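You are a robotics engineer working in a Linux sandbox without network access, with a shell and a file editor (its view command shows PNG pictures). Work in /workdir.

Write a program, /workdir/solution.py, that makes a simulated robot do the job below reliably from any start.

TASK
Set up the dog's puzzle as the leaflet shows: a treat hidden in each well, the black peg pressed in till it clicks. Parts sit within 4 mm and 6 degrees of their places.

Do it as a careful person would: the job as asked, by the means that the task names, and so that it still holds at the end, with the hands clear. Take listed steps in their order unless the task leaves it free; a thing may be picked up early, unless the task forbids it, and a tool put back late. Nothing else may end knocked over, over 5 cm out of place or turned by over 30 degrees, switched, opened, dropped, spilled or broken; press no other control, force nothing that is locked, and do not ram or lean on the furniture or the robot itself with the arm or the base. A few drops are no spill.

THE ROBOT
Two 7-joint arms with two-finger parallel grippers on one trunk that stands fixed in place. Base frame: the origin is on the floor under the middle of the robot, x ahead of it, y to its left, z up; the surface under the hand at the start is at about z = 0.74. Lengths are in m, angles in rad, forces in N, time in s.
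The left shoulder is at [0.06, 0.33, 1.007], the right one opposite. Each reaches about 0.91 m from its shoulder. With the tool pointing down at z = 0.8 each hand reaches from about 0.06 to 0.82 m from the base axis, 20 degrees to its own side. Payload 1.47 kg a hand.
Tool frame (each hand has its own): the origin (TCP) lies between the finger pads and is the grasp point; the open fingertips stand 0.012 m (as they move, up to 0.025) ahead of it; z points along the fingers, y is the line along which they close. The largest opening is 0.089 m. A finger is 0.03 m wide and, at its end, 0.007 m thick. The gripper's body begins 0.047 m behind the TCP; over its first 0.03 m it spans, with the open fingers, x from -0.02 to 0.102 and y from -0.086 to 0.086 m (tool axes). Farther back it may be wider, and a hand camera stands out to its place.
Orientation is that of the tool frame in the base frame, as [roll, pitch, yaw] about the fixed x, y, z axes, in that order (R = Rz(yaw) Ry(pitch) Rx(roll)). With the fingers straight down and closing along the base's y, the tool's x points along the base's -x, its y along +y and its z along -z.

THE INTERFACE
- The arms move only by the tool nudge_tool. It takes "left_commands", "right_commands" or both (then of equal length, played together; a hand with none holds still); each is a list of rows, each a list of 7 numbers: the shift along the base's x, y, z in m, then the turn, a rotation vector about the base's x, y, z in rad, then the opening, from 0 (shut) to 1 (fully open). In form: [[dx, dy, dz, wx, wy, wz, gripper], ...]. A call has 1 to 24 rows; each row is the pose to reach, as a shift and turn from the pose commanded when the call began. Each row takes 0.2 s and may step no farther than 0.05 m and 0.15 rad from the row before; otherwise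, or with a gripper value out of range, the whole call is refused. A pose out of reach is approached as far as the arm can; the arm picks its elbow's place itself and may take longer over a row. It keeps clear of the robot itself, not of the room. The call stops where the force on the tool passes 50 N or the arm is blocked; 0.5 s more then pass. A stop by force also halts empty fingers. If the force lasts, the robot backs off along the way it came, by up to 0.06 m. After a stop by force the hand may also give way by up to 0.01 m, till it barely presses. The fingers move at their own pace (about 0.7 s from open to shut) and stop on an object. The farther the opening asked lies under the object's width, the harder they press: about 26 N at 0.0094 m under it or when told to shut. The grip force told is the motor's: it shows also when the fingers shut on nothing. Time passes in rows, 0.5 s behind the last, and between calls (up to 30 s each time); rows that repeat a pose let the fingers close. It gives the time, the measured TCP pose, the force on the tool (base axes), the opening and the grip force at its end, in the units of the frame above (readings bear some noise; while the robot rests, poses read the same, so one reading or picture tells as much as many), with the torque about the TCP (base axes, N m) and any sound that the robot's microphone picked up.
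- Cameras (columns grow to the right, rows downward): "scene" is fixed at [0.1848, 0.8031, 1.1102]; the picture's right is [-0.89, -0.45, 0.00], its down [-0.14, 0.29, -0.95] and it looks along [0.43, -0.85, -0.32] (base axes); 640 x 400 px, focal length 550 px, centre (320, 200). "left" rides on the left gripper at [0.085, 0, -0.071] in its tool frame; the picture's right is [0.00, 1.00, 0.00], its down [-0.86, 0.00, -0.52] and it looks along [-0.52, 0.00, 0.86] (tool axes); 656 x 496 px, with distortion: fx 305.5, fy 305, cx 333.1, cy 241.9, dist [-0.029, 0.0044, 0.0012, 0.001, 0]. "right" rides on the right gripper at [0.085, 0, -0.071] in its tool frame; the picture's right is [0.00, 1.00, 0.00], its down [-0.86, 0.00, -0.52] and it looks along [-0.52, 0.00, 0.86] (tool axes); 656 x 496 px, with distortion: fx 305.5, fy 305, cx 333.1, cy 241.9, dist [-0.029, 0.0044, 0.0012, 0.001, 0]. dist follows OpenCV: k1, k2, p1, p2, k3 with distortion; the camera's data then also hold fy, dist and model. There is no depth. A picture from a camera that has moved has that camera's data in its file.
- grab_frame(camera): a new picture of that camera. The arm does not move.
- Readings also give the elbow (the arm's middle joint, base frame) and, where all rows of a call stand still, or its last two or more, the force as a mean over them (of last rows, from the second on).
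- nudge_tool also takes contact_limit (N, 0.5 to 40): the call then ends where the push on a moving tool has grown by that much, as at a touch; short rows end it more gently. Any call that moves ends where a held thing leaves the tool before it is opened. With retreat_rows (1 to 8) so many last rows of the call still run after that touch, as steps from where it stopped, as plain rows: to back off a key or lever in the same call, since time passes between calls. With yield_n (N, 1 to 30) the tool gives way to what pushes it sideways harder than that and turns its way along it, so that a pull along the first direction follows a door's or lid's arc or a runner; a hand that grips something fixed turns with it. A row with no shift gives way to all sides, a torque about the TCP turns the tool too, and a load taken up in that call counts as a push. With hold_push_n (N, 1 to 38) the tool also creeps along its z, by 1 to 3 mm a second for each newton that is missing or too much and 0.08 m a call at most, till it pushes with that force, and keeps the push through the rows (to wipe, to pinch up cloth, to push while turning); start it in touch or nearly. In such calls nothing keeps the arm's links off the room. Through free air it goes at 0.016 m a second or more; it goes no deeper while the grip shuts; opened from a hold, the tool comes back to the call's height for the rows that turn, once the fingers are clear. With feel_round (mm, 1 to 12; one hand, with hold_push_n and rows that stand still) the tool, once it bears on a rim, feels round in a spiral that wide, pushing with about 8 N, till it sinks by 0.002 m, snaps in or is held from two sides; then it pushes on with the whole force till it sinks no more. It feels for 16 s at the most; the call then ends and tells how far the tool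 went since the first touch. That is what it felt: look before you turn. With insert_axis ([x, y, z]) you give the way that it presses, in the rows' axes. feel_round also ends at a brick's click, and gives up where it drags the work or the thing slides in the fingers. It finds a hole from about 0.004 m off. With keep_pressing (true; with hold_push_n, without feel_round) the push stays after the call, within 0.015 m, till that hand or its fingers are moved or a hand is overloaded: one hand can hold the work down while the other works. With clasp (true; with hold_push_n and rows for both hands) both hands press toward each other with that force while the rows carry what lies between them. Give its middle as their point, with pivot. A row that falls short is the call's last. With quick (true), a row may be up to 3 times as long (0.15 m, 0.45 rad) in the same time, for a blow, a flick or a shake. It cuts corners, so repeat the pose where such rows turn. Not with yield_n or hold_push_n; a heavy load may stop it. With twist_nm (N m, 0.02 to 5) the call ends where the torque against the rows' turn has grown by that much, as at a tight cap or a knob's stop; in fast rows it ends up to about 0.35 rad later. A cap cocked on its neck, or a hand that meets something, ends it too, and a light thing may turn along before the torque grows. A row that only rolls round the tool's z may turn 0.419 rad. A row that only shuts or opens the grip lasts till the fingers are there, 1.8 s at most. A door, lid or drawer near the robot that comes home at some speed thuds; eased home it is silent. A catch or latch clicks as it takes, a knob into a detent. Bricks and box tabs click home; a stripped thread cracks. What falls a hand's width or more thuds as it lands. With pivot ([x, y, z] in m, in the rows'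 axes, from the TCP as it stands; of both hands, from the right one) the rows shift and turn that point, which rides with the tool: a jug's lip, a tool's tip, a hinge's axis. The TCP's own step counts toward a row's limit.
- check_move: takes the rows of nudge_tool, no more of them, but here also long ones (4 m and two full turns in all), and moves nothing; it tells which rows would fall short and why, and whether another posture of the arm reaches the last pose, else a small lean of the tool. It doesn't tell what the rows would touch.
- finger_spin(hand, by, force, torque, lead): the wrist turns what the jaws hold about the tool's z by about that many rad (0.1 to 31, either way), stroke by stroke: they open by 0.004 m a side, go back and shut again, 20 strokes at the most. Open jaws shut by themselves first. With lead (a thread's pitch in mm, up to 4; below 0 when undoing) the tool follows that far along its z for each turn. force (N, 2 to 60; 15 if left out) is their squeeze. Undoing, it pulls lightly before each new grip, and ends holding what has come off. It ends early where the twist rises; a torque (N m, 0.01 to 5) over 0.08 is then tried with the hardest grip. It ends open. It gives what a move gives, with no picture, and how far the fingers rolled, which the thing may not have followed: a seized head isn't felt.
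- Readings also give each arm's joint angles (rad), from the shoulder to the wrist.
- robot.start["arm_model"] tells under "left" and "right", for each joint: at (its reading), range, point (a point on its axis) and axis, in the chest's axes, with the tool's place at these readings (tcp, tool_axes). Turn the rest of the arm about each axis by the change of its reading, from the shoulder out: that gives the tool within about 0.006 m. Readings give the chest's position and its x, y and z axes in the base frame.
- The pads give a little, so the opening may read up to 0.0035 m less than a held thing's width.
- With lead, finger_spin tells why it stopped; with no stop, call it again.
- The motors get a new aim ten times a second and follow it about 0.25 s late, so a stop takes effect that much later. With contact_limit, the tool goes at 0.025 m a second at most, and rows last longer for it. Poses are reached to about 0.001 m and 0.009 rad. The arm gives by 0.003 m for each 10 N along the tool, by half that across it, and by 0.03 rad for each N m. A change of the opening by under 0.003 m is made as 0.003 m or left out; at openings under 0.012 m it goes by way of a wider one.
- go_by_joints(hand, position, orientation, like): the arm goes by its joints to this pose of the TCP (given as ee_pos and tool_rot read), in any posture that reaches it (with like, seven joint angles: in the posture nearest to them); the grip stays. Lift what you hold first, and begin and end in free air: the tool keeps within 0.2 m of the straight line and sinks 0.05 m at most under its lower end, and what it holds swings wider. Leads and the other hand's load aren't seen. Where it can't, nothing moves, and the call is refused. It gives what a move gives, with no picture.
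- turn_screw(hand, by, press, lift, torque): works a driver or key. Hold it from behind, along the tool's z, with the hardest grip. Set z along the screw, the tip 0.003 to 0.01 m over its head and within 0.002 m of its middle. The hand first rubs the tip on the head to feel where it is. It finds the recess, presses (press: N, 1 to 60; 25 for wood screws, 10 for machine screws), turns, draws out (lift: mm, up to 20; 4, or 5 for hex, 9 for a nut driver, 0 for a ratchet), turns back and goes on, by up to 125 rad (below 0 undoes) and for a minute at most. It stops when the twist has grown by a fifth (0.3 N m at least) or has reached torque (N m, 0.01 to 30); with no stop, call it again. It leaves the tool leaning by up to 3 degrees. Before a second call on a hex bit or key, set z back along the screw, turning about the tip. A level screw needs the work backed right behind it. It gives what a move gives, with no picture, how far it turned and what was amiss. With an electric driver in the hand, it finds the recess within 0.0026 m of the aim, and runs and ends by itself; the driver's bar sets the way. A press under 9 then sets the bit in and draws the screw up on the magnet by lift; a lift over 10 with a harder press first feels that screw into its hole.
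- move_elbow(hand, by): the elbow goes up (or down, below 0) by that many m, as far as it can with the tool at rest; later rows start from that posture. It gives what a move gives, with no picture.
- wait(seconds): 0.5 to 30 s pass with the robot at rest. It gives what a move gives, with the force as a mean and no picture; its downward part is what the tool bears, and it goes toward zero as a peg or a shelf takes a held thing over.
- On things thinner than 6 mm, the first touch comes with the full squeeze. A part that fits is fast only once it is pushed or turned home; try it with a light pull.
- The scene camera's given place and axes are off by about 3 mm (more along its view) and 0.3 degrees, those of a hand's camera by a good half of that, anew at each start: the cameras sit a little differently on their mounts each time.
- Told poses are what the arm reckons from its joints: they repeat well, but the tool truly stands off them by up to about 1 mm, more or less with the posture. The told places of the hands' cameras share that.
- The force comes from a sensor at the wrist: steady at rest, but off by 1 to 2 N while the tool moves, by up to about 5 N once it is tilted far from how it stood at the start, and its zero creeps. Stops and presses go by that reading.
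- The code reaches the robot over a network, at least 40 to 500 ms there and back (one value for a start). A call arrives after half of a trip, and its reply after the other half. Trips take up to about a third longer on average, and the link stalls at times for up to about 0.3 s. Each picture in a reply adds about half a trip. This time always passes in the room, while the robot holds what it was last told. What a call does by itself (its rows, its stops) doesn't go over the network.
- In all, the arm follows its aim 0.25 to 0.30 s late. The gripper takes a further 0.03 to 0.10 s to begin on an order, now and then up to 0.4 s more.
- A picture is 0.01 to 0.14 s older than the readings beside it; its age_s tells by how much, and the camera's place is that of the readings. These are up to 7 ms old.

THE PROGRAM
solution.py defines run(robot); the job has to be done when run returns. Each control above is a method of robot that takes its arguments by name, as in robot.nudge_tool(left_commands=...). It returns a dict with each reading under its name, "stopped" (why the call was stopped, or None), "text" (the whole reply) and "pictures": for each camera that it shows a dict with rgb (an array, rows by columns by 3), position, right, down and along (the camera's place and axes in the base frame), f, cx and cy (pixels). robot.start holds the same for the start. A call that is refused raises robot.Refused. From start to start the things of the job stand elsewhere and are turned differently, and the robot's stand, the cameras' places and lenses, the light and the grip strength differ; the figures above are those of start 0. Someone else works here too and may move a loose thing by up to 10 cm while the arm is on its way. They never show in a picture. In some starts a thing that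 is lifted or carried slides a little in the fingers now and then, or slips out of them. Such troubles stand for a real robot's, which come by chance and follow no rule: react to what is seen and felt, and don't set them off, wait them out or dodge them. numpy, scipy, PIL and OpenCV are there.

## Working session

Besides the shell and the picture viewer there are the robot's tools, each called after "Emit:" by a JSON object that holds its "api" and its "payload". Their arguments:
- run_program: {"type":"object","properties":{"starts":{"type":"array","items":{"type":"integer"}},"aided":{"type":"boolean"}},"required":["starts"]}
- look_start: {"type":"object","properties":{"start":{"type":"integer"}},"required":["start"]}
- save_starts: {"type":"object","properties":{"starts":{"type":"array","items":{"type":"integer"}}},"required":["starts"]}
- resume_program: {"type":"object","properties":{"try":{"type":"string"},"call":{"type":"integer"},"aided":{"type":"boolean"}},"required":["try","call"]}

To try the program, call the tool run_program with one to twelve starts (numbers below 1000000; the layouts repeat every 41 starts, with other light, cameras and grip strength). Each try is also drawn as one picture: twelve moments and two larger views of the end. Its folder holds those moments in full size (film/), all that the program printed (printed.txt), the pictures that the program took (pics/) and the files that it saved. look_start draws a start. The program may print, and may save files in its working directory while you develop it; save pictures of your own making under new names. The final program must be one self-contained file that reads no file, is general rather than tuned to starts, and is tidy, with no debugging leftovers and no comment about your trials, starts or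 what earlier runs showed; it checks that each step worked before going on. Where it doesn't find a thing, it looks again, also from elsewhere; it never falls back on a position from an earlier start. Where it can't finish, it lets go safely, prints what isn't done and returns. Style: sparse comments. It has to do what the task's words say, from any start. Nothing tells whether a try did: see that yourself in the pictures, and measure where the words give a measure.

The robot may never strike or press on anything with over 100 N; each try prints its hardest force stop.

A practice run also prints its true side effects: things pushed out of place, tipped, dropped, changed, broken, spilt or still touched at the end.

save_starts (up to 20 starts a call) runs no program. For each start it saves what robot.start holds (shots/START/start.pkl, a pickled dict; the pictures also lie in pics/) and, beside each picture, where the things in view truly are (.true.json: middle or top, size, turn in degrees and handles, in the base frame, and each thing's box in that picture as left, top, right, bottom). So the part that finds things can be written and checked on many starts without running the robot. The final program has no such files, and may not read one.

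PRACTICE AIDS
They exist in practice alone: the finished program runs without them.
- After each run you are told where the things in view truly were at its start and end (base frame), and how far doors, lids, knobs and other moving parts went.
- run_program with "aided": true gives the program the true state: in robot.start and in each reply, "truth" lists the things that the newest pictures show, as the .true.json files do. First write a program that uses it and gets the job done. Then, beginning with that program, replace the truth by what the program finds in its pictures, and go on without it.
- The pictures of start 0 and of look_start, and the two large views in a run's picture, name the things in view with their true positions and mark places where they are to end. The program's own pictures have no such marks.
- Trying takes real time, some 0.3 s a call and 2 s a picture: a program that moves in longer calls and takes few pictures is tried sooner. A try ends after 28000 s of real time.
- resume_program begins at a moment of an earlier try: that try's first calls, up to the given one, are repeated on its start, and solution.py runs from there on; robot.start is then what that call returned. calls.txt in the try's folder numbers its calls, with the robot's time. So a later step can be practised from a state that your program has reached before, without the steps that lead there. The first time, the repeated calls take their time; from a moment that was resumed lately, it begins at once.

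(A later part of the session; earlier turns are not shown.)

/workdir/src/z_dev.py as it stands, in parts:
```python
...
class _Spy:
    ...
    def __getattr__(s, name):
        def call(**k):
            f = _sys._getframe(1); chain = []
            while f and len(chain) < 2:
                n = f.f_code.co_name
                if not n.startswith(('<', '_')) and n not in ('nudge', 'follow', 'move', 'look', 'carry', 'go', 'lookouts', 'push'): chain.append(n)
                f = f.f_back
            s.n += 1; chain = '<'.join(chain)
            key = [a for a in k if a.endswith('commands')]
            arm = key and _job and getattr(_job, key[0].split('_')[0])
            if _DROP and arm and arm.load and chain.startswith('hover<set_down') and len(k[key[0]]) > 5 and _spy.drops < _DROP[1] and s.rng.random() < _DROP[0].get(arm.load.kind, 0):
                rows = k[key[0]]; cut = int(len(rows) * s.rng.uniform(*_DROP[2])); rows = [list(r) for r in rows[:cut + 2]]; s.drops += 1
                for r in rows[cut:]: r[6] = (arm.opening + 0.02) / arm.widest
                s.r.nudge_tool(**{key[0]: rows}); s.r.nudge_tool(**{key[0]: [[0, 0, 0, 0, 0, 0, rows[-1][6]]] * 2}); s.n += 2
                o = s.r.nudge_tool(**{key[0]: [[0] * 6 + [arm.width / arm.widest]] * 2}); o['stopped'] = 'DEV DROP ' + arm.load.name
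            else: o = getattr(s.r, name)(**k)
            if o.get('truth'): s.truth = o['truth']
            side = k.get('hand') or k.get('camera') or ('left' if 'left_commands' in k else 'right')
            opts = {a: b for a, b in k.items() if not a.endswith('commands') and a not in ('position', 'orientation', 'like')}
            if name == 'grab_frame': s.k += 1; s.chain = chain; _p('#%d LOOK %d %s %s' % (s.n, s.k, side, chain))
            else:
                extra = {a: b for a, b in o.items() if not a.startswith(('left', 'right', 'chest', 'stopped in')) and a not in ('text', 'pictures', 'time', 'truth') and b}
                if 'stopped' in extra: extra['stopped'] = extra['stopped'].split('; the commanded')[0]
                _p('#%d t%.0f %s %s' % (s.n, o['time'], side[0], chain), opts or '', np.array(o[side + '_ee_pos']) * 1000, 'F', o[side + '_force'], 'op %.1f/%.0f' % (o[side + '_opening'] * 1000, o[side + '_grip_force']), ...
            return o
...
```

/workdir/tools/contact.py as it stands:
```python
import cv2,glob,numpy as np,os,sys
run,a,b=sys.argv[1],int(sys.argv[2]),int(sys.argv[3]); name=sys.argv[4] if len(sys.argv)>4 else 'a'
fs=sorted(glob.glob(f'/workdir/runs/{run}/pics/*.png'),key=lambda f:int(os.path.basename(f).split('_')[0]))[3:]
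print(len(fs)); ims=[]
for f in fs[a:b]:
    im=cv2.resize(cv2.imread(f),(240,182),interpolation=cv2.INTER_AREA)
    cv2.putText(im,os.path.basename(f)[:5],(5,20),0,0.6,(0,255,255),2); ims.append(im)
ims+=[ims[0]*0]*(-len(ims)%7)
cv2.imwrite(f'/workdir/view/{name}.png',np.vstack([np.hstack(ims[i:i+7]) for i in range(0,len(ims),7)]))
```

Emit:
{"api": "run_program", "payload": {"starts": [4100,4101,4102,4103,4104,4105,4106,4107,4108,4109,4110,4111], "aided": false}}

```text
start 4100: the program ran to its end; ended at 821 s after 347 calls; force stops 0; side effects: none; picture: runs/035_start4100/film.png
truly, at the start (base frame, m): puzzle board middle [0.549, -0.071, 0.763], turned 94.0 degrees; dog treat middle [0.597, 0.268, 0.752], turned -93.0 degrees; dog treat middle [0.606, 0.224, 0.752], turned -86.0 degrees; dog treat middle [0.615, 0.18, 0.752], turned -79.0 degrees; dog treat middle [0.642, 0.278, 0.752], turned -72.0 degrees; dog treat middle [0.651, 0.234, 0.752], turned -65.0 degrees; dog treat middle [0.66, 0.189, 0.752], turned -58.0 degrees; blue lid middle [0.527, 0.372, 0.759], turned 87.0 degrees; red lid middle [0.87, 0.225, 0.759], turned 50.0 degrees; yellow lid middle [0.447, 0.288, 0.759], turned -166.0 degrees; orange slider middle [0.604, -0.293, 0.757], turned -94.0 degrees; purple slider middle [0.747, -0.179, 0.757], turned 176.0 degrees; green slider middle [0.42, -0.401, 0.757], turned 81.0 degrees; locking peg middle [0.56, -0.482, 0.75], turned -106.0 degrees; treat dish middle [0.628, 0.229, 0.746], turned -78.0 degrees; peg block middle [0.707, -0.323, 0.749], turned -90.0 degrees
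truly, at the end (base frame, m): puzzle board middle [0.549, -0.071, 0.763], turned 94.0 degrees; red lid middle [0.818, 0.0, 0.758], turned -162.0 degrees; treat dish middle [0.628, 0.229, 0.746], turned -78.0 degrees
Trying again: the red lid slipped out of the fingers
Trying again: there is no way to bring the red lid
Trying again: there is no way to bring the red lid
Trying again: the left hand was held up
Trying again: the left hand was held up
Trying again: the left hand was held up
Trying again: there is no way to bring the red lid
Trying again: there is no way to bring the red lid
Stopped: too many setbacks
Not done: red lid

start 4101: the program ran to its end; ended at 565 s after 282 calls; force stops 0; side effects: none; picture: runs/035_start4101/film.png
truly, at the start (base frame, m): puzzle board middle [0.462, -0.026, 0.763], turned -14.0 degrees; dog treat middle [0.639, 0.329, 0.752], turned -121.0 degrees; dog treat middle [0.627, 0.286, 0.752], turned -114.0 degrees; dog treat middle [0.615, 0.243, 0.752], turned -107.0 degrees; dog treat middle [0.683, 0.317, 0.752], turned -100.0 degrees; dog treat middle [0.671, 0.274, 0.752], turned -93.0 degrees; dog treat middle [0.659, 0.23, 0.752], turned -86.0 degrees; blue lid middle [0.73, 0.489, 0.759], turned -78.0 degrees; red lid middle [0.746, 0.073, 0.759], turned -103.0 degrees; yellow lid middle [0.473, 0.407, 0.759], turned -117.0 degrees; orange slider middle [0.452, -0.227, 0.757], turned -164.0 degrees; purple slider middle [0.839, -0.399, 0.757], turned -138.0 degrees; green slider middle [0.549, -0.463, 0.757], turned -74.0 degrees; locking peg middle [0.554, -0.395, 0.75], turned -121.0 degrees; treat dish middle [0.649, 0.28, 0.746], turned -106.0 degrees; peg block middle [0.707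, -0.273, 0.749], turned -90.0 degrees
truly, at the end (base frame, m): puzzle board middle [0.461, -0.027, 0.763], turned -14.0 degrees; blue lid middle [0.541, -0.099, 0.784], turned -136.0 degrees; red lid middle [0.356, -0.051, 0.784], turned -144.0 degrees; yellow lid middle [0.448, -0.076, 0.784], turned -177.0 degrees; orange slider middle [0.414, 0.032, 0.789], turned 166.0 degrees; purple slider middle [0.463, 0.019, 0.789], turned -14.0 degrees; green slider middle [0.365, 0.045, 0.789], turned -14.0 degrees; locking peg middle [0.498, 0.01, 0.773], turned -70.0 degrees; treat dish middle [0.649, 0.28, 0.746], turned -106.0 degrees
The puzzle is set up.

start 4102: the program ran to its end; ended at 606 s after 284 calls; force stops 0; side effects: none; picture: runs/035_start4102/film.png
truly, at the start (base frame, m): puzzle board middle [0.553, -0.085, 0.763], turned -91.0 degrees; dog treat middle [0.698, 0.291, 0.752], turned -90.0 degrees; dog treat middle [0.71, 0.247, 0.752], turned -83.0 degrees; dog treat middle [0.721, 0.204, 0.752], turned -76.0 degrees; dog treat middle [0.743, 0.302, 0.752], turned -69.0 degrees; dog treat middle [0.754, 0.259, 0.752], turned -62.0 degrees; dog treat middle [0.766, 0.215, 0.752], turned -55.0 degrees; blue lid middle [0.594, 0.157, 0.759], turned 113.0 degrees; red lid middle [0.43, 0.359, 0.759], turned -169.0 degrees; yellow lid middle [0.447, 0.181, 0.759], turned -119.0 degrees; orange slider middle [0.829, -0.395, 0.757], turned -39.0 degrees; purple slider middle [0.436, -0.405, 0.757], turned -59.0 degrees; green slider middle [0.714, -0.194, 0.757], turned -159.0 degrees; locking peg middle [0.567, -0.348, 0.75], turned 2.0 degrees; cup lid middle [0.597, 0.807, 0.747], turned -90.0 degrees;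 peg block middle [0.707, -0.323, 0.749], turned -90.0 degrees
truly, at the end (base frame, m): puzzle board middle [0.553, -0.085, 0.763], turned -91.0 degrees; blue lid middle [0.502, -0.179, 0.784], turned 84.0 degrees; red lid middle [0.504, 0.012, 0.784], turned 165.0 degrees; yellow lid middle [0.502, -0.083, 0.784], turned -133.0 degrees; orange slider middle [0.598, -0.026, 0.789], turned 89.0 degrees; purple slider middle [0.598, -0.077, 0.789], turned -91.0 degrees; green slider middle [0.598, 0.025, 0.789], turned -91.0 degrees; locking peg middle [0.597, -0.113, 0.773], turned -86.0 degrees
Trying again: the fingers did not close on the treat
The puzzle is set up.

start 4103: the program ran to its end; ended at 604 s after 285 calls; force stops 0; side effects: none; picture: runs/035_start4103/film.png
truly, at the start (base frame, m): puzzle board middle [0.549, -0.064, 0.763], turned -111.0 degrees; dog treat middle [0.694, 0.265, 0.752], turned -103.0 degrees; dog treat middle [0.695, 0.22, 0.752], turned -96.0 degrees; dog treat middle [0.697, 0.175, 0.752], turned -89.0 degrees; dog treat middle [0.74, 0.267, 0.752], turned -82.0 degrees; dog treat middle [0.741, 0.222, 0.752], turned -75.0 degrees; dog treat middle [0.743, 0.177, 0.752], turned -68.0 degrees; blue lid middle [0.533, 0.224, 0.759], turned 75.0 degrees; red lid middle [0.724, 0.367, 0.759], turned 114.0 degrees; yellow lid middle [0.764, 0.052, 0.759], turned 47.0 degrees; orange slider middle [0.737, -0.058, 0.757], turned 10.0 degrees; purple slider middle [0.535, -0.552, 0.757], turned -4.0 degrees; green slider middle [0.519, -0.325, 0.757], turned 73.0 degrees; locking peg middle [0.765, -0.242, 0.75], turned -38.0 degrees; treat dish middle [0.718, 0.221, 0.746], turned -88.0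 degrees; peg block middle [0.707, -0.323, 0.749], turned -90.0 degrees
truly, at the end (base frame, m): puzzle board middle [0.547, -0.062, 0.763], turned -111.0 degrees; blue lid middle [0.465, -0.133, 0.784], turned 45.0 degrees; red lid middle [0.536, 0.045, 0.784], turned 86.0 degrees; yellow lid middle [0.501, -0.044, 0.784], turned 52.0 degrees; orange slider middle [0.61, -0.023, 0.789], turned 69.0 degrees; purple slider middle [0.591, -0.07, 0.789], turned 69.0 degrees; green slider middle [0.628, 0.024, 0.789], turned 69.0 degrees; locking peg middle [0.578, -0.104, 0.773], turned -50.0 degrees
Trying again: the peg has shifted
The puzzle is set up.

start 4104: the program ran to its end; ended at 623 s after 292 calls; force stops 0; side effects: none; picture: runs/035_start4104/film.png
truly, at the start (base frame, m): puzzle board middle [0.583, -0.105, 0.763], turned -89.0 degrees; dog treat middle [0.647, 0.22, 0.752], turned -95.0 degrees; dog treat middle [0.655, 0.175, 0.752], turned -88.0 degrees; dog treat middle [0.663, 0.131, 0.752], turned -81.0 degrees; dog treat middle [0.692, 0.228, 0.752], turned -74.0 degrees; dog treat middle [0.7, 0.183, 0.752], turned -67.0 degrees; dog treat middle [0.708, 0.139, 0.752], turned -60.0 degrees; blue lid middle [0.56, 0.251, 0.759], turned 41.0 degrees; red lid middle [0.929, 0.255, 0.759], turned -136.0 degrees; yellow lid middle [0.591, 0.398, 0.759], turned 174.0 degrees; orange slider middle [0.756, -0.18, 0.757], turned 1.0 degrees; purple slider middle [0.438, -0.356, 0.757], turned 113.0 degrees; green slider middle [0.433, -0.241, 0.757], turned 16.0 degrees; locking peg middle [0.761, -0.095, 0.75], turned -111.0 degrees; treat dish middle [0.677, 0.179, 0.746], turned -80.0 degrees
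truly, at the end (base frame, m): puzzle board middle [0.582, -0.105, 0.763], turned -89.0 degrees; blue lid middle [0.534, -0.2, 0.784], turned -12.0 degrees; red lid middle [0.53, -0.011, 0.784], turned -87.0 degrees; yellow lid middle [0.532, -0.106, 0.784], turned 124.0 degrees; orange slider middle [0.626, -0.044, 0.789], turned 91.0 degrees; purple slider middle [0.628, -0.094, 0.789], turned 91.0 degrees; green slider middle [0.626, 0.006, 0.789], turned 91.0 degrees; locking peg middle [0.627, -0.132, 0.773], turned -104.0 degrees; peg block middle [0.707, -0.323, 0.749], turned -90.0 degrees
Trying again: the green slider is not where it was
The puzzle is set up.

start 4105: the program ran to its end; ended at 554 s after 285 calls; force stops 0; side effects: none; picture: runs/035_start4105/film.png
truly, at the start (base frame, m): puzzle board middle [0.45, -0.145, 0.763], turned -84.0 degrees; dog treat middle [0.67, 0.256, 0.752], turned -100.0 degrees; dog treat middle [0.674, 0.211, 0.752], turned -93.0 degrees; dog treat middle [0.678, 0.167, 0.752], turned -86.0 degrees; dog treat middle [0.716, 0.26, 0.752], turned -79.0 degrees; dog treat middle [0.72, 0.216, 0.752], turned -72.0 degrees; dog treat middle [0.724, 0.171, 0.752], turned -65.0 degrees; blue lid middle [0.701, 0.381, 0.759], turned -40.0 degrees; red lid middle [0.589, 0.185, 0.759], turned 34.0 degrees; yellow lid middle [0.476, 0.262, 0.759], turned 104.0 degrees; orange slider middle [0.436, -0.397, 0.757], turned -132.0 degrees; purple slider middle [0.603, -0.427, 0.757], turned 96.0 degrees; green slider middle [0.862, -0.321, 0.757], turned -112.0 degrees; locking peg middle [0.782, -0.342, 0.75], turned -15.0 degrees; treat dish middle [0.697, 0.213, 0.746], turned -85.0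 degrees; peg block middle [0.707, -0.323, 0.749], turned -90.0 degrees
truly, at the end (base frame, m): puzzle board middle [0.45, -0.145, 0.763], turned -84.0 degrees; blue lid middle [0.409, -0.245, 0.784], turned -110.0 degrees; red lid middle [0.391, -0.055, 0.784], turned -17.0 degrees; yellow lid middle [0.4, -0.15, 0.784], turned 68.0 degrees; orange slider middle [0.489, -0.081, 0.789], turned -85.0 degrees; purple slider middle [0.494, -0.132, 0.789], turned 96.0 degrees; green slider middle [0.485, -0.031, 0.789], turned -85.0 degrees; locking peg middle [0.497, -0.168, 0.773], turned -103.0 degrees; peg block middle [0.707, -0.323, 0.749], turned -90.0 degrees
Trying again: the red lid slipped out of the fingers
The puzzle is set up.

start 4106: the program ran to its end; ended at 666 s after 289 calls; force stops 0; side effects: none; picture: runs/035_start4106/film.png
truly, at the start (base frame, m): puzzle board middle [0.622, -0.052, 0.763], turned 106.0 degrees; dog treat middle [0.686, 0.298, 0.752], turned -122.0 degrees; dog treat middle [0.673, 0.254, 0.752], turned -115.0 degrees; dog treat middle [0.66, 0.211, 0.752], turned -108.0 degrees; dog treat middle [0.73, 0.284, 0.752], turned -101.0 degrees; dog treat middle [0.717, 0.241, 0.752], turned -94.0 degrees; dog treat middle [0.704, 0.198, 0.752], turned -87.0 degrees; blue lid middle [0.541, 0.21, 0.759], turned -56.0 degrees; red lid middle [0.503, 0.375, 0.759], turned -171.0 degrees; yellow lid middle [0.824, 0.36, 0.759], turned -173.0 degrees; orange slider middle [0.574, -0.442, 0.757], turned -133.0 degrees; purple slider middle [0.712, -0.43, 0.757], turned 72.0 degrees; green slider middle [0.606, -0.315, 0.757], turned -120.0 degrees; locking peg middle [0.803, -0.276, 0.75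], turned -35.0 degrees; cup lid middle [0.597, 0.807, 0.747], turned -90.0 degrees; peg block middle [0.707, -0.323, 0.749], turned -90.0 degrees
truly, at the end (base frame, m): puzzle board middle [0.622, -0.052, 0.763], turned 106.0 degrees; blue lid middle [0.643, 0.052, 0.784], turned -67.0 degrees; red lid middle [0.696, -0.129, 0.784], turned -136.0 degrees; yellow lid middle [0.669, -0.038, 0.784], turned 159.0 degrees; orange slider middle [0.594, -0.121, 0.789], turned -74.0 degrees; purple slider middle [0.581, -0.072, 0.789], turned 106.0 degrees; green slider middle [0.609, -0.17, 0.789], turned -74.0 degrees; locking peg middle [0.571, -0.038, 0.773], turned 149.0 degrees; peg block middle [0.707, -0.323, 0.749], turned -90.0 degrees
The puzzle is set up.

start 4107: the program ran to its end; ended at 589 s after 294 calls; force stops 0; side effects: none; picture: runs/035_start4107/film.png
truly, at the start (base frame, m): puzzle board middle [0.575, -0.036, 0.763], turned -89.0 degrees; dog treat middle [0.693, 0.273, 0.752], turned -101.0 degrees; dog treat middle [0.696, 0.229, 0.752], turned -94.0 degrees; dog treat middle [0.7, 0.184, 0.752], turned -87.0 degrees; dog treat middle [0.739, 0.277, 0.752], turned -80.0 degrees; dog treat middle [0.742, 0.232, 0.752], turned -73.0 degrees; dog treat middle [0.745, 0.187, 0.752], turned -66.0 degrees; blue lid middle [0.607, 0.321, 0.759], turned -66.0 degrees; red lid middle [0.854, 0.186, 0.759], turned -122.0 degrees; yellow lid middle [0.521, 0.25, 0.759], turned 111.0 degrees; orange slider middle [0.75, -0.102, 0.757], turned -1.0 degrees; purple slider middle [0.618, -0.411, 0.757], turned 132.0 degrees; green slider middle [0.454, -0.463, 0.757], turned 152.0 degrees; locking peg middle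 [0.443, -0.239, 0.75], turned -176.0 degrees; peg block middle [0.707, -0.323, 0.749], turned -90.0 degrees
truly, at the end (base frame, m): puzzle board middle [0.575, -0.036, 0.763], turned -89.0 degrees; blue lid middle [0.527, -0.131, 0.784], turned -106.0 degrees; red lid middle [0.523, 0.058, 0.784], turned 134.0 degrees; yellow lid middle [0.524, -0.037, 0.784], turned 88.0 degrees; orange slider middle [0.62, 0.023, 0.789], turned -89.0 degrees; purple slider middle [0.62, -0.027, 0.789], turned 91.0 degrees; green slider middle [0.619, 0.075, 0.789], turned 91.0 degrees; locking peg middle [0.62, -0.063, 0.773], turned -104.0 degrees
Trying again: the fingers did not close on the treat
The puzzle is set up.

start 4108: the program ran to its end; ended at 522 s after 272 calls; force stops 0; side effects: none; picture: runs/035_start4108/film.png
truly, at the start (base frame, m): puzzle board middle [0.583, -0.029, 0.763], turned 90.0 degrees; dog treat middle [0.686, 0.342, 0.752], turned -91.0 degrees; dog treat middle [0.697, 0.299, 0.752], turned -84.0 degrees; dog treat middle [0.708, 0.255, 0.752], turned -77.0 degrees; dog treat middle [0.73, 0.354, 0.752], turned -70.0 degrees; dog treat middle [0.742, 0.31, 0.752], turned -63.0 degrees; dog treat middle [0.753, 0.267, 0.752], turned -56.0 degrees; blue lid middle [0.563, 0.233, 0.759], turned -31.0 degrees; red lid middle [0.783, 0.163, 0.759], turned -34.0 degrees; yellow lid middle [0.677, 0.461, 0.759], turned -50.0 degrees; orange slider middle [0.703, -0.488, 0.757], turned 84.0 degrees; purple slider middle [0.606, -0.395, 0.757], turned 2.0 degrees; green slider middle [0.418, -0.274, 0.757], turned -144.0 degrees; locking peg middle [0.763, -0.007, 0.75], turned 97.0 degrees; peg block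 middle [0.707, -0.273, 0.749], turned -90.0 degrees; treat dish middle [0.719, 0.305, 0.746], turned -76.0 degrees
truly, at the end (base frame, m): puzzle board middle [0.583, -0.029, 0.763], turned 90.0 degrees; blue lid middle [0.634, 0.066, 0.784], turned -45.0 degrees; red lid middle [0.633, -0.125, 0.784], turned -65.0 degrees; yellow lid middle [0.633, -0.029, 0.784], turned -94.0 degrees; orange slider middle [0.538, -0.088, 0.789], turned 90.0 degrees; purple slider middle [0.538, -0.038, 0.789], turned 90.0 degrees; green slider middle [0.537, -0.139, 0.789], turned -90.0 degrees; locking peg middle [0.538, -0.001, 0.773], turned 103.0 degrees
The puzzle is set up.

start 4109: the program ran to its end; ended at 665 s after 287 calls; force stops 0; side effects: none; picture: runs/035_start4109/film.png
truly, at the start (base frame, m): puzzle board middle [0.554, -0.05, 0.763], turned -100.0 degrees; dog treat middle [0.711, 0.278, 0.752], turned -109.0 degrees; dog treat middle [0.708, 0.233, 0.752], turned -102.0 degrees; dog treat middle [0.705, 0.188, 0.752], turned -95.0 degrees; dog treat middle [0.757, 0.275, 0.752], turned -88.0 degrees; dog treat middle [0.754, 0.23, 0.752], turned -81.0 degrees; dog treat middle [0.751, 0.185, 0.752], turned -74.0 degrees; blue lid middle [0.623, 0.34, 0.759], turned -164.0 degrees; red lid middle [0.747, 0.096, 0.759], turned -133.0 degrees; yellow lid middle [0.5, 0.225, 0.759], turned -147.0 degrees; orange slider middle [0.406, -0.354, 0.757], turned -24.0 degrees; purple slider middle [0.747, -0.149, 0.757], turned 68.0 degrees; green slider middle [0.588, -0.44, 0.757], turned 120.0 degrees; locking peg middle [0.761, -0.397, 0.75], turned -74.0 degrees; peg block middle [0.707, -0.323, 0.749], turned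 -90.0 degrees
truly, at the end (base frame, m): puzzle board middle [0.554, -0.05, 0.763], turned -100.0 degrees; blue lid middle [0.489, -0.134, 0.784], turned 151.0 degrees; red lid middle [0.522, 0.052, 0.784], turned -144.0 degrees; yellow lid middle [0.506, -0.041, 0.784], turned -178.0 degrees; orange slider middle [0.609, 0.0, 0.789], turned -100.0 degrees; purple slider middle [0.6, -0.05, 0.789], turned 80.0 degrees; green slider middle [0.618, 0.05, 0.789], turned 80.0 degrees; locking peg middle [0.594, -0.085, 0.773], turned -72.0 degrees; peg block middle [0.707, -0.323, 0.749], turned -90.0 degrees
The puzzle is set up.

start 4110: the program ran to its end; ended at 586 s after 293 calls; force stops 0; side effects: none; picture: runs/035_start4110/film.png
truly, at the start (base frame, m): puzzle board middle [0.529, -0.14, 0.763], turned 97.0 degrees; dog treat middle [0.674, 0.206, 0.752], turned -112.0 degrees; dog treat middle [0.669, 0.161, 0.752], turned -105.0 degrees; dog treat middle [0.663, 0.116, 0.752], turned -98.0 degrees; dog treat middle [0.719, 0.2, 0.752], turned -91.0 degrees; dog treat middle [0.714, 0.156, 0.752], turned -84.0 degrees; dog treat middle [0.709, 0.111, 0.752], turned -77.0 degrees; blue lid middle [0.426, 0.15, 0.759], turned 44.0 degrees; red lid middle [0.621, 0.455, 0.759], turned 174.0 degrees; yellow lid middle [0.818, 0.258, 0.759], turned -22.0 degrees; orange slider middle [0.809, -0.407, 0.757], turned 132.0 degrees; purple slider middle [0.711, -0.122, 0.757], turned 33.0 degrees; green slider middle [0.637, -0.408, 0.757], turned 55.0 degrees; locking peg middle [0.741, -0.442, 0.75], turned -6.0 degrees; peg block middle [0.707, -0.323, 0.749], turned -90.0 degrees; treat dish middle [0.691, 0.158,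 0.746], turned -97.0 degrees
truly, at the end (base frame, m): puzzle board middle [0.528, -0.141, 0.763], turned 98.0 degrees; blue lid middle [0.565, -0.04, 0.784], turned 40.0 degrees; red lid middle [0.591, -0.229, 0.784], turned 79.0 degrees; yellow lid middle [0.578, -0.135, 0.784], turned -51.0 degrees; orange slider middle [0.491, -0.207, 0.789], turned -82.0 degrees; purple slider middle [0.484, -0.156, 0.789], turned 98.0 degrees; green slider middle [0.499, -0.256, 0.789], turned 98.0 degrees; locking peg middle [0.48, -0.12, 0.773], turned 140.0 degrees
Trying again: the orange slider is not where it was
The puzzle is set up.

start 4111: the program ran to its end; ended at 637 s after 272 calls; force stops 0; side effects: none; picture: runs/035_start4111/film.png
truly, at the start (base frame, m): puzzle board middle [0.496, -0.056, 0.763], turned -135.0 degrees; dog treat middle [0.547, 0.275, 0.752], turned -73.0 degrees; dog treat middle [0.57, 0.236, 0.752], turned -66.0 degrees; dog treat middle [0.594, 0.198, 0.752], turned -59.0 degrees; dog treat middle [0.586, 0.299, 0.752], turned -52.0 degrees; dog treat middle [0.609, 0.26, 0.752], turned -45.0 degrees; dog treat middle [0.633, 0.222, 0.752], turned -38.0 degrees; blue lid middle [0.752, 0.253, 0.759], turned -105.0 degrees; red lid middle [0.775, 0.381, 0.759], turned 78.0 degrees; yellow lid middle [0.746, 0.098, 0.759], turned 3.0 degrees; orange slider middle [0.53, -0.492, 0.757], turned -25.0 degrees; purple slider middle [0.454, -0.331, 0.757], turned -156.0 degrees; green slider middle [0.831, -0.347, 0.757], turned 112.0 degrees; locking peg middle [0.728, -0.128, 0.75], turned 24.0 degrees; peg block middle [0.707, -0.323, 0.749], turned -90.0 degrees; cup lid middle [0.597, 0.807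, 0.747], turned -90.0 degrees
truly, at the end (base frame, m): puzzle board middle [0.495, -0.055, 0.763], turned -136.0 degrees; blue lid middle [0.392, -0.085, 0.784], turned -159.0 degrees; red lid middle [0.527, 0.046, 0.784], turned 48.0 degrees; yellow lid middle [0.46, -0.019, 0.784], turned -16.0 degrees; orange slider middle [0.57, -0.046, 0.789], turned 44.0 degrees; purple slider middle [0.534, -0.081, 0.789], turned -136.0 degrees; green slider middle [0.606, -0.011, 0.789], turned -136.0 degrees; locking peg middle [0.506, -0.107, 0.773], turned 18.0 degrees; treat dish middle [0.59, 0.248, 0.746], turned -58.0 degrees
The puzzle is set up.
```

View /workdir/runs/035_start4100/film.png

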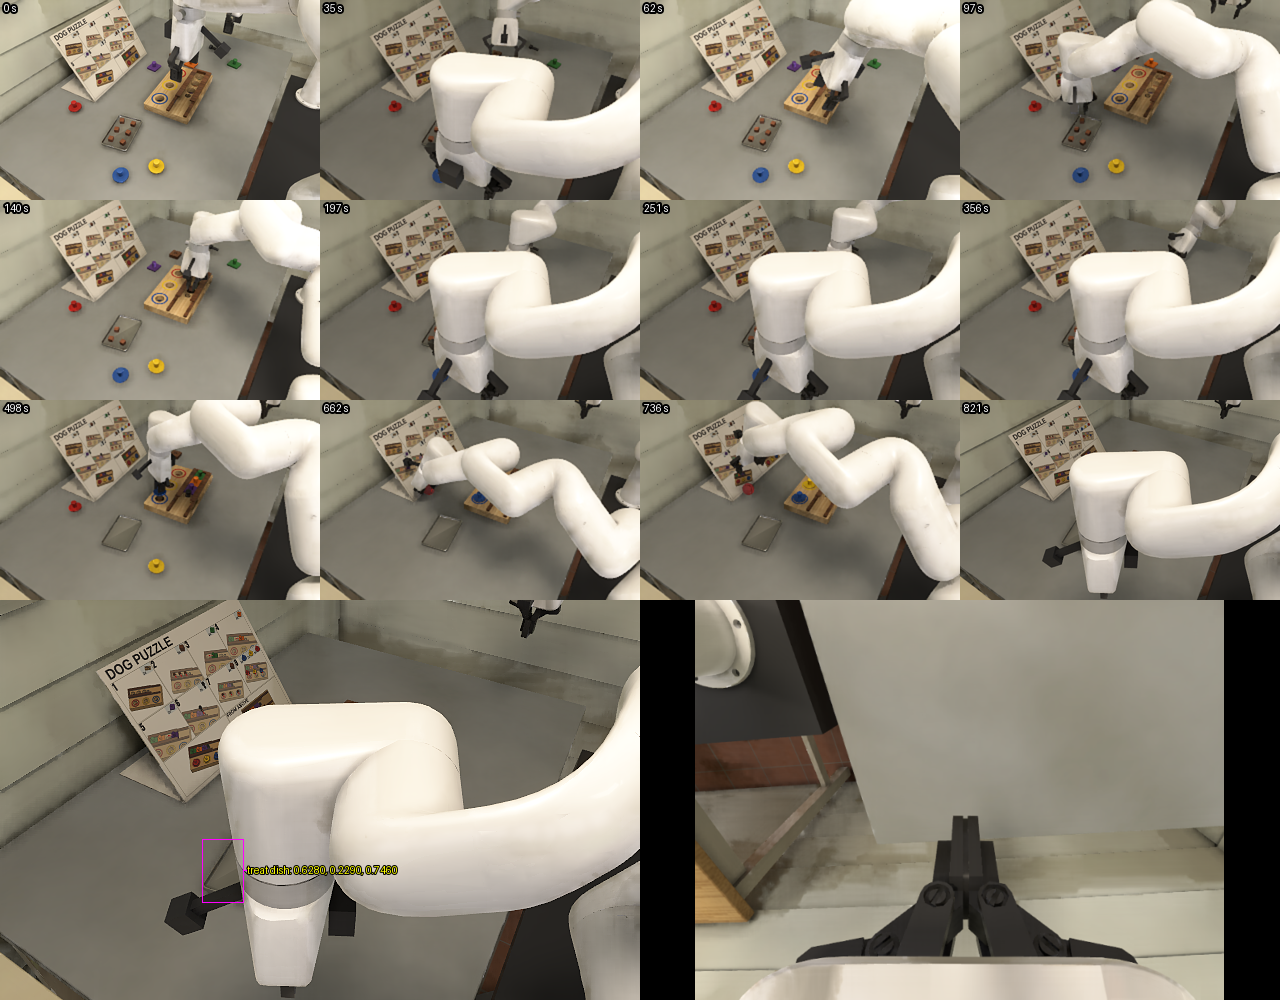

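```bash
cd /workdir; python tools/contact.py 035_start4100 52 120 a; awk '$2>440' runs/035_start4100/calls.txt | tr '\n' ';' | sed 's/nudge_tool/n/g;s/grab_frame/G/g'
```

```text
82
204 443.4 s n;205 443.7 s G;206 445.5 s n;207 447.5 s n;208 448.9 s n;209 451.1 s n;210 453.4 s n;211 453.6 s G;212 457.6 s n;213 457.9 s G;214 459.6 s n;215 461.8 s n;216 463.2 s n;217 465.6 s n;218 468.9 s n;219 469.2 s G;220 471.1 s n;221 473.1 s n;222 474.7 s n;223 476.9 s n;224 479.1 s n;225 479.4 s G;226 485.1 s n;227 485.4 s G;228 487.2 s n;229 489.4 s n;230 491.1 s n;231 493.5 s n;232 497.7 s n;233 498.0 s G;234 499.8 s n;235 502.0 s n;236 503.4 s n;237 505.6 s n;238 505.9 s G;239 510.9 s n;240 511.2 s G;241 513.0 s n;242 515.2 s n;243 516.8 s n;244 519.1 s n;245 523.7 s n;246 523.9 s G;247 525.8 s n;248 528.2 s n;249 529.4 s n;250 530.8 s n;251 533.0 s n;252 533.3 s G;253 539.1 s n;254 539.3 s G;255 541.1 s n;256 543.3 s n;257 544.7 s n;258 547.2 s n;259 550.3 s n;260 551.5 s n;261 553.1 s n;262 553.4 s G;263 555.4 s n;264 555.6 s G;265 558.0 s n;266 558.3 s G;267 560.6 s n;268 560.9 s G;269 581.3 s n;270 583.5 s n;271 586.5 s n;272 588.3 s n;273 590.7 s n;274 592.5 s n;275 592.8 s G;276 595.7 s n;277 596.0 s G;278 598.3 s n;279 598.6 s G;280 601.7 s n;281 602.0 s G;282 622.1 s n;283 624.3 s n;284 627.0 s n;285 628.8 s n;286 631.2 s n;287 633.0 s n;288 633.2 s G;289 636.2 s n;290 636.4 s G;291 638.8 s n;292 639.0 s G;293 642.2 s n;294 642.5 s G;295 662.2 s n;296 664.2 s n;297 666.6 s n;298 668.5 s n;299 668.8 s G;300 671.2 s n;301 671.4 s G;302 673.8 s n;303 674.0 s G;304 677.2 s n;305 677.5 s G;306 694.8 s n;307 696.9 s n;308 699.3 s n;309 701.1 s n;310 701.4 s G;311 703.7 s n;312 704.0 s G;313 706.4 s n;314 706.7 s G;315 709.8 s n;316 710.1 s G;317 729.2 s n;318 731.6 s n;319 734.2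 s n;320 736.0 s n;321 736.2 s G;322 738.7 s n;323 738.9 s G;324 741.3 s n;325 741.5 s G;326 744.8 s n;327 745.2 s G;328 764.5 s n;329 766.7 s n;330 771.1 s n;331 772.9 s n;332 775.3 s n;333 777.1 s n;334 777.4 s G;335 780.0 s n;336 780.2 s G;337 782.6 s n;338 782.9 s G;339 785.3 s n;340 785.5 s G;341 805.3 s n;342 807.5 s n;343 810.3 s n;344 812.1 s n;345 814.5 s n;346 818.9 s n;347 820.8 s go_by_joints;
```

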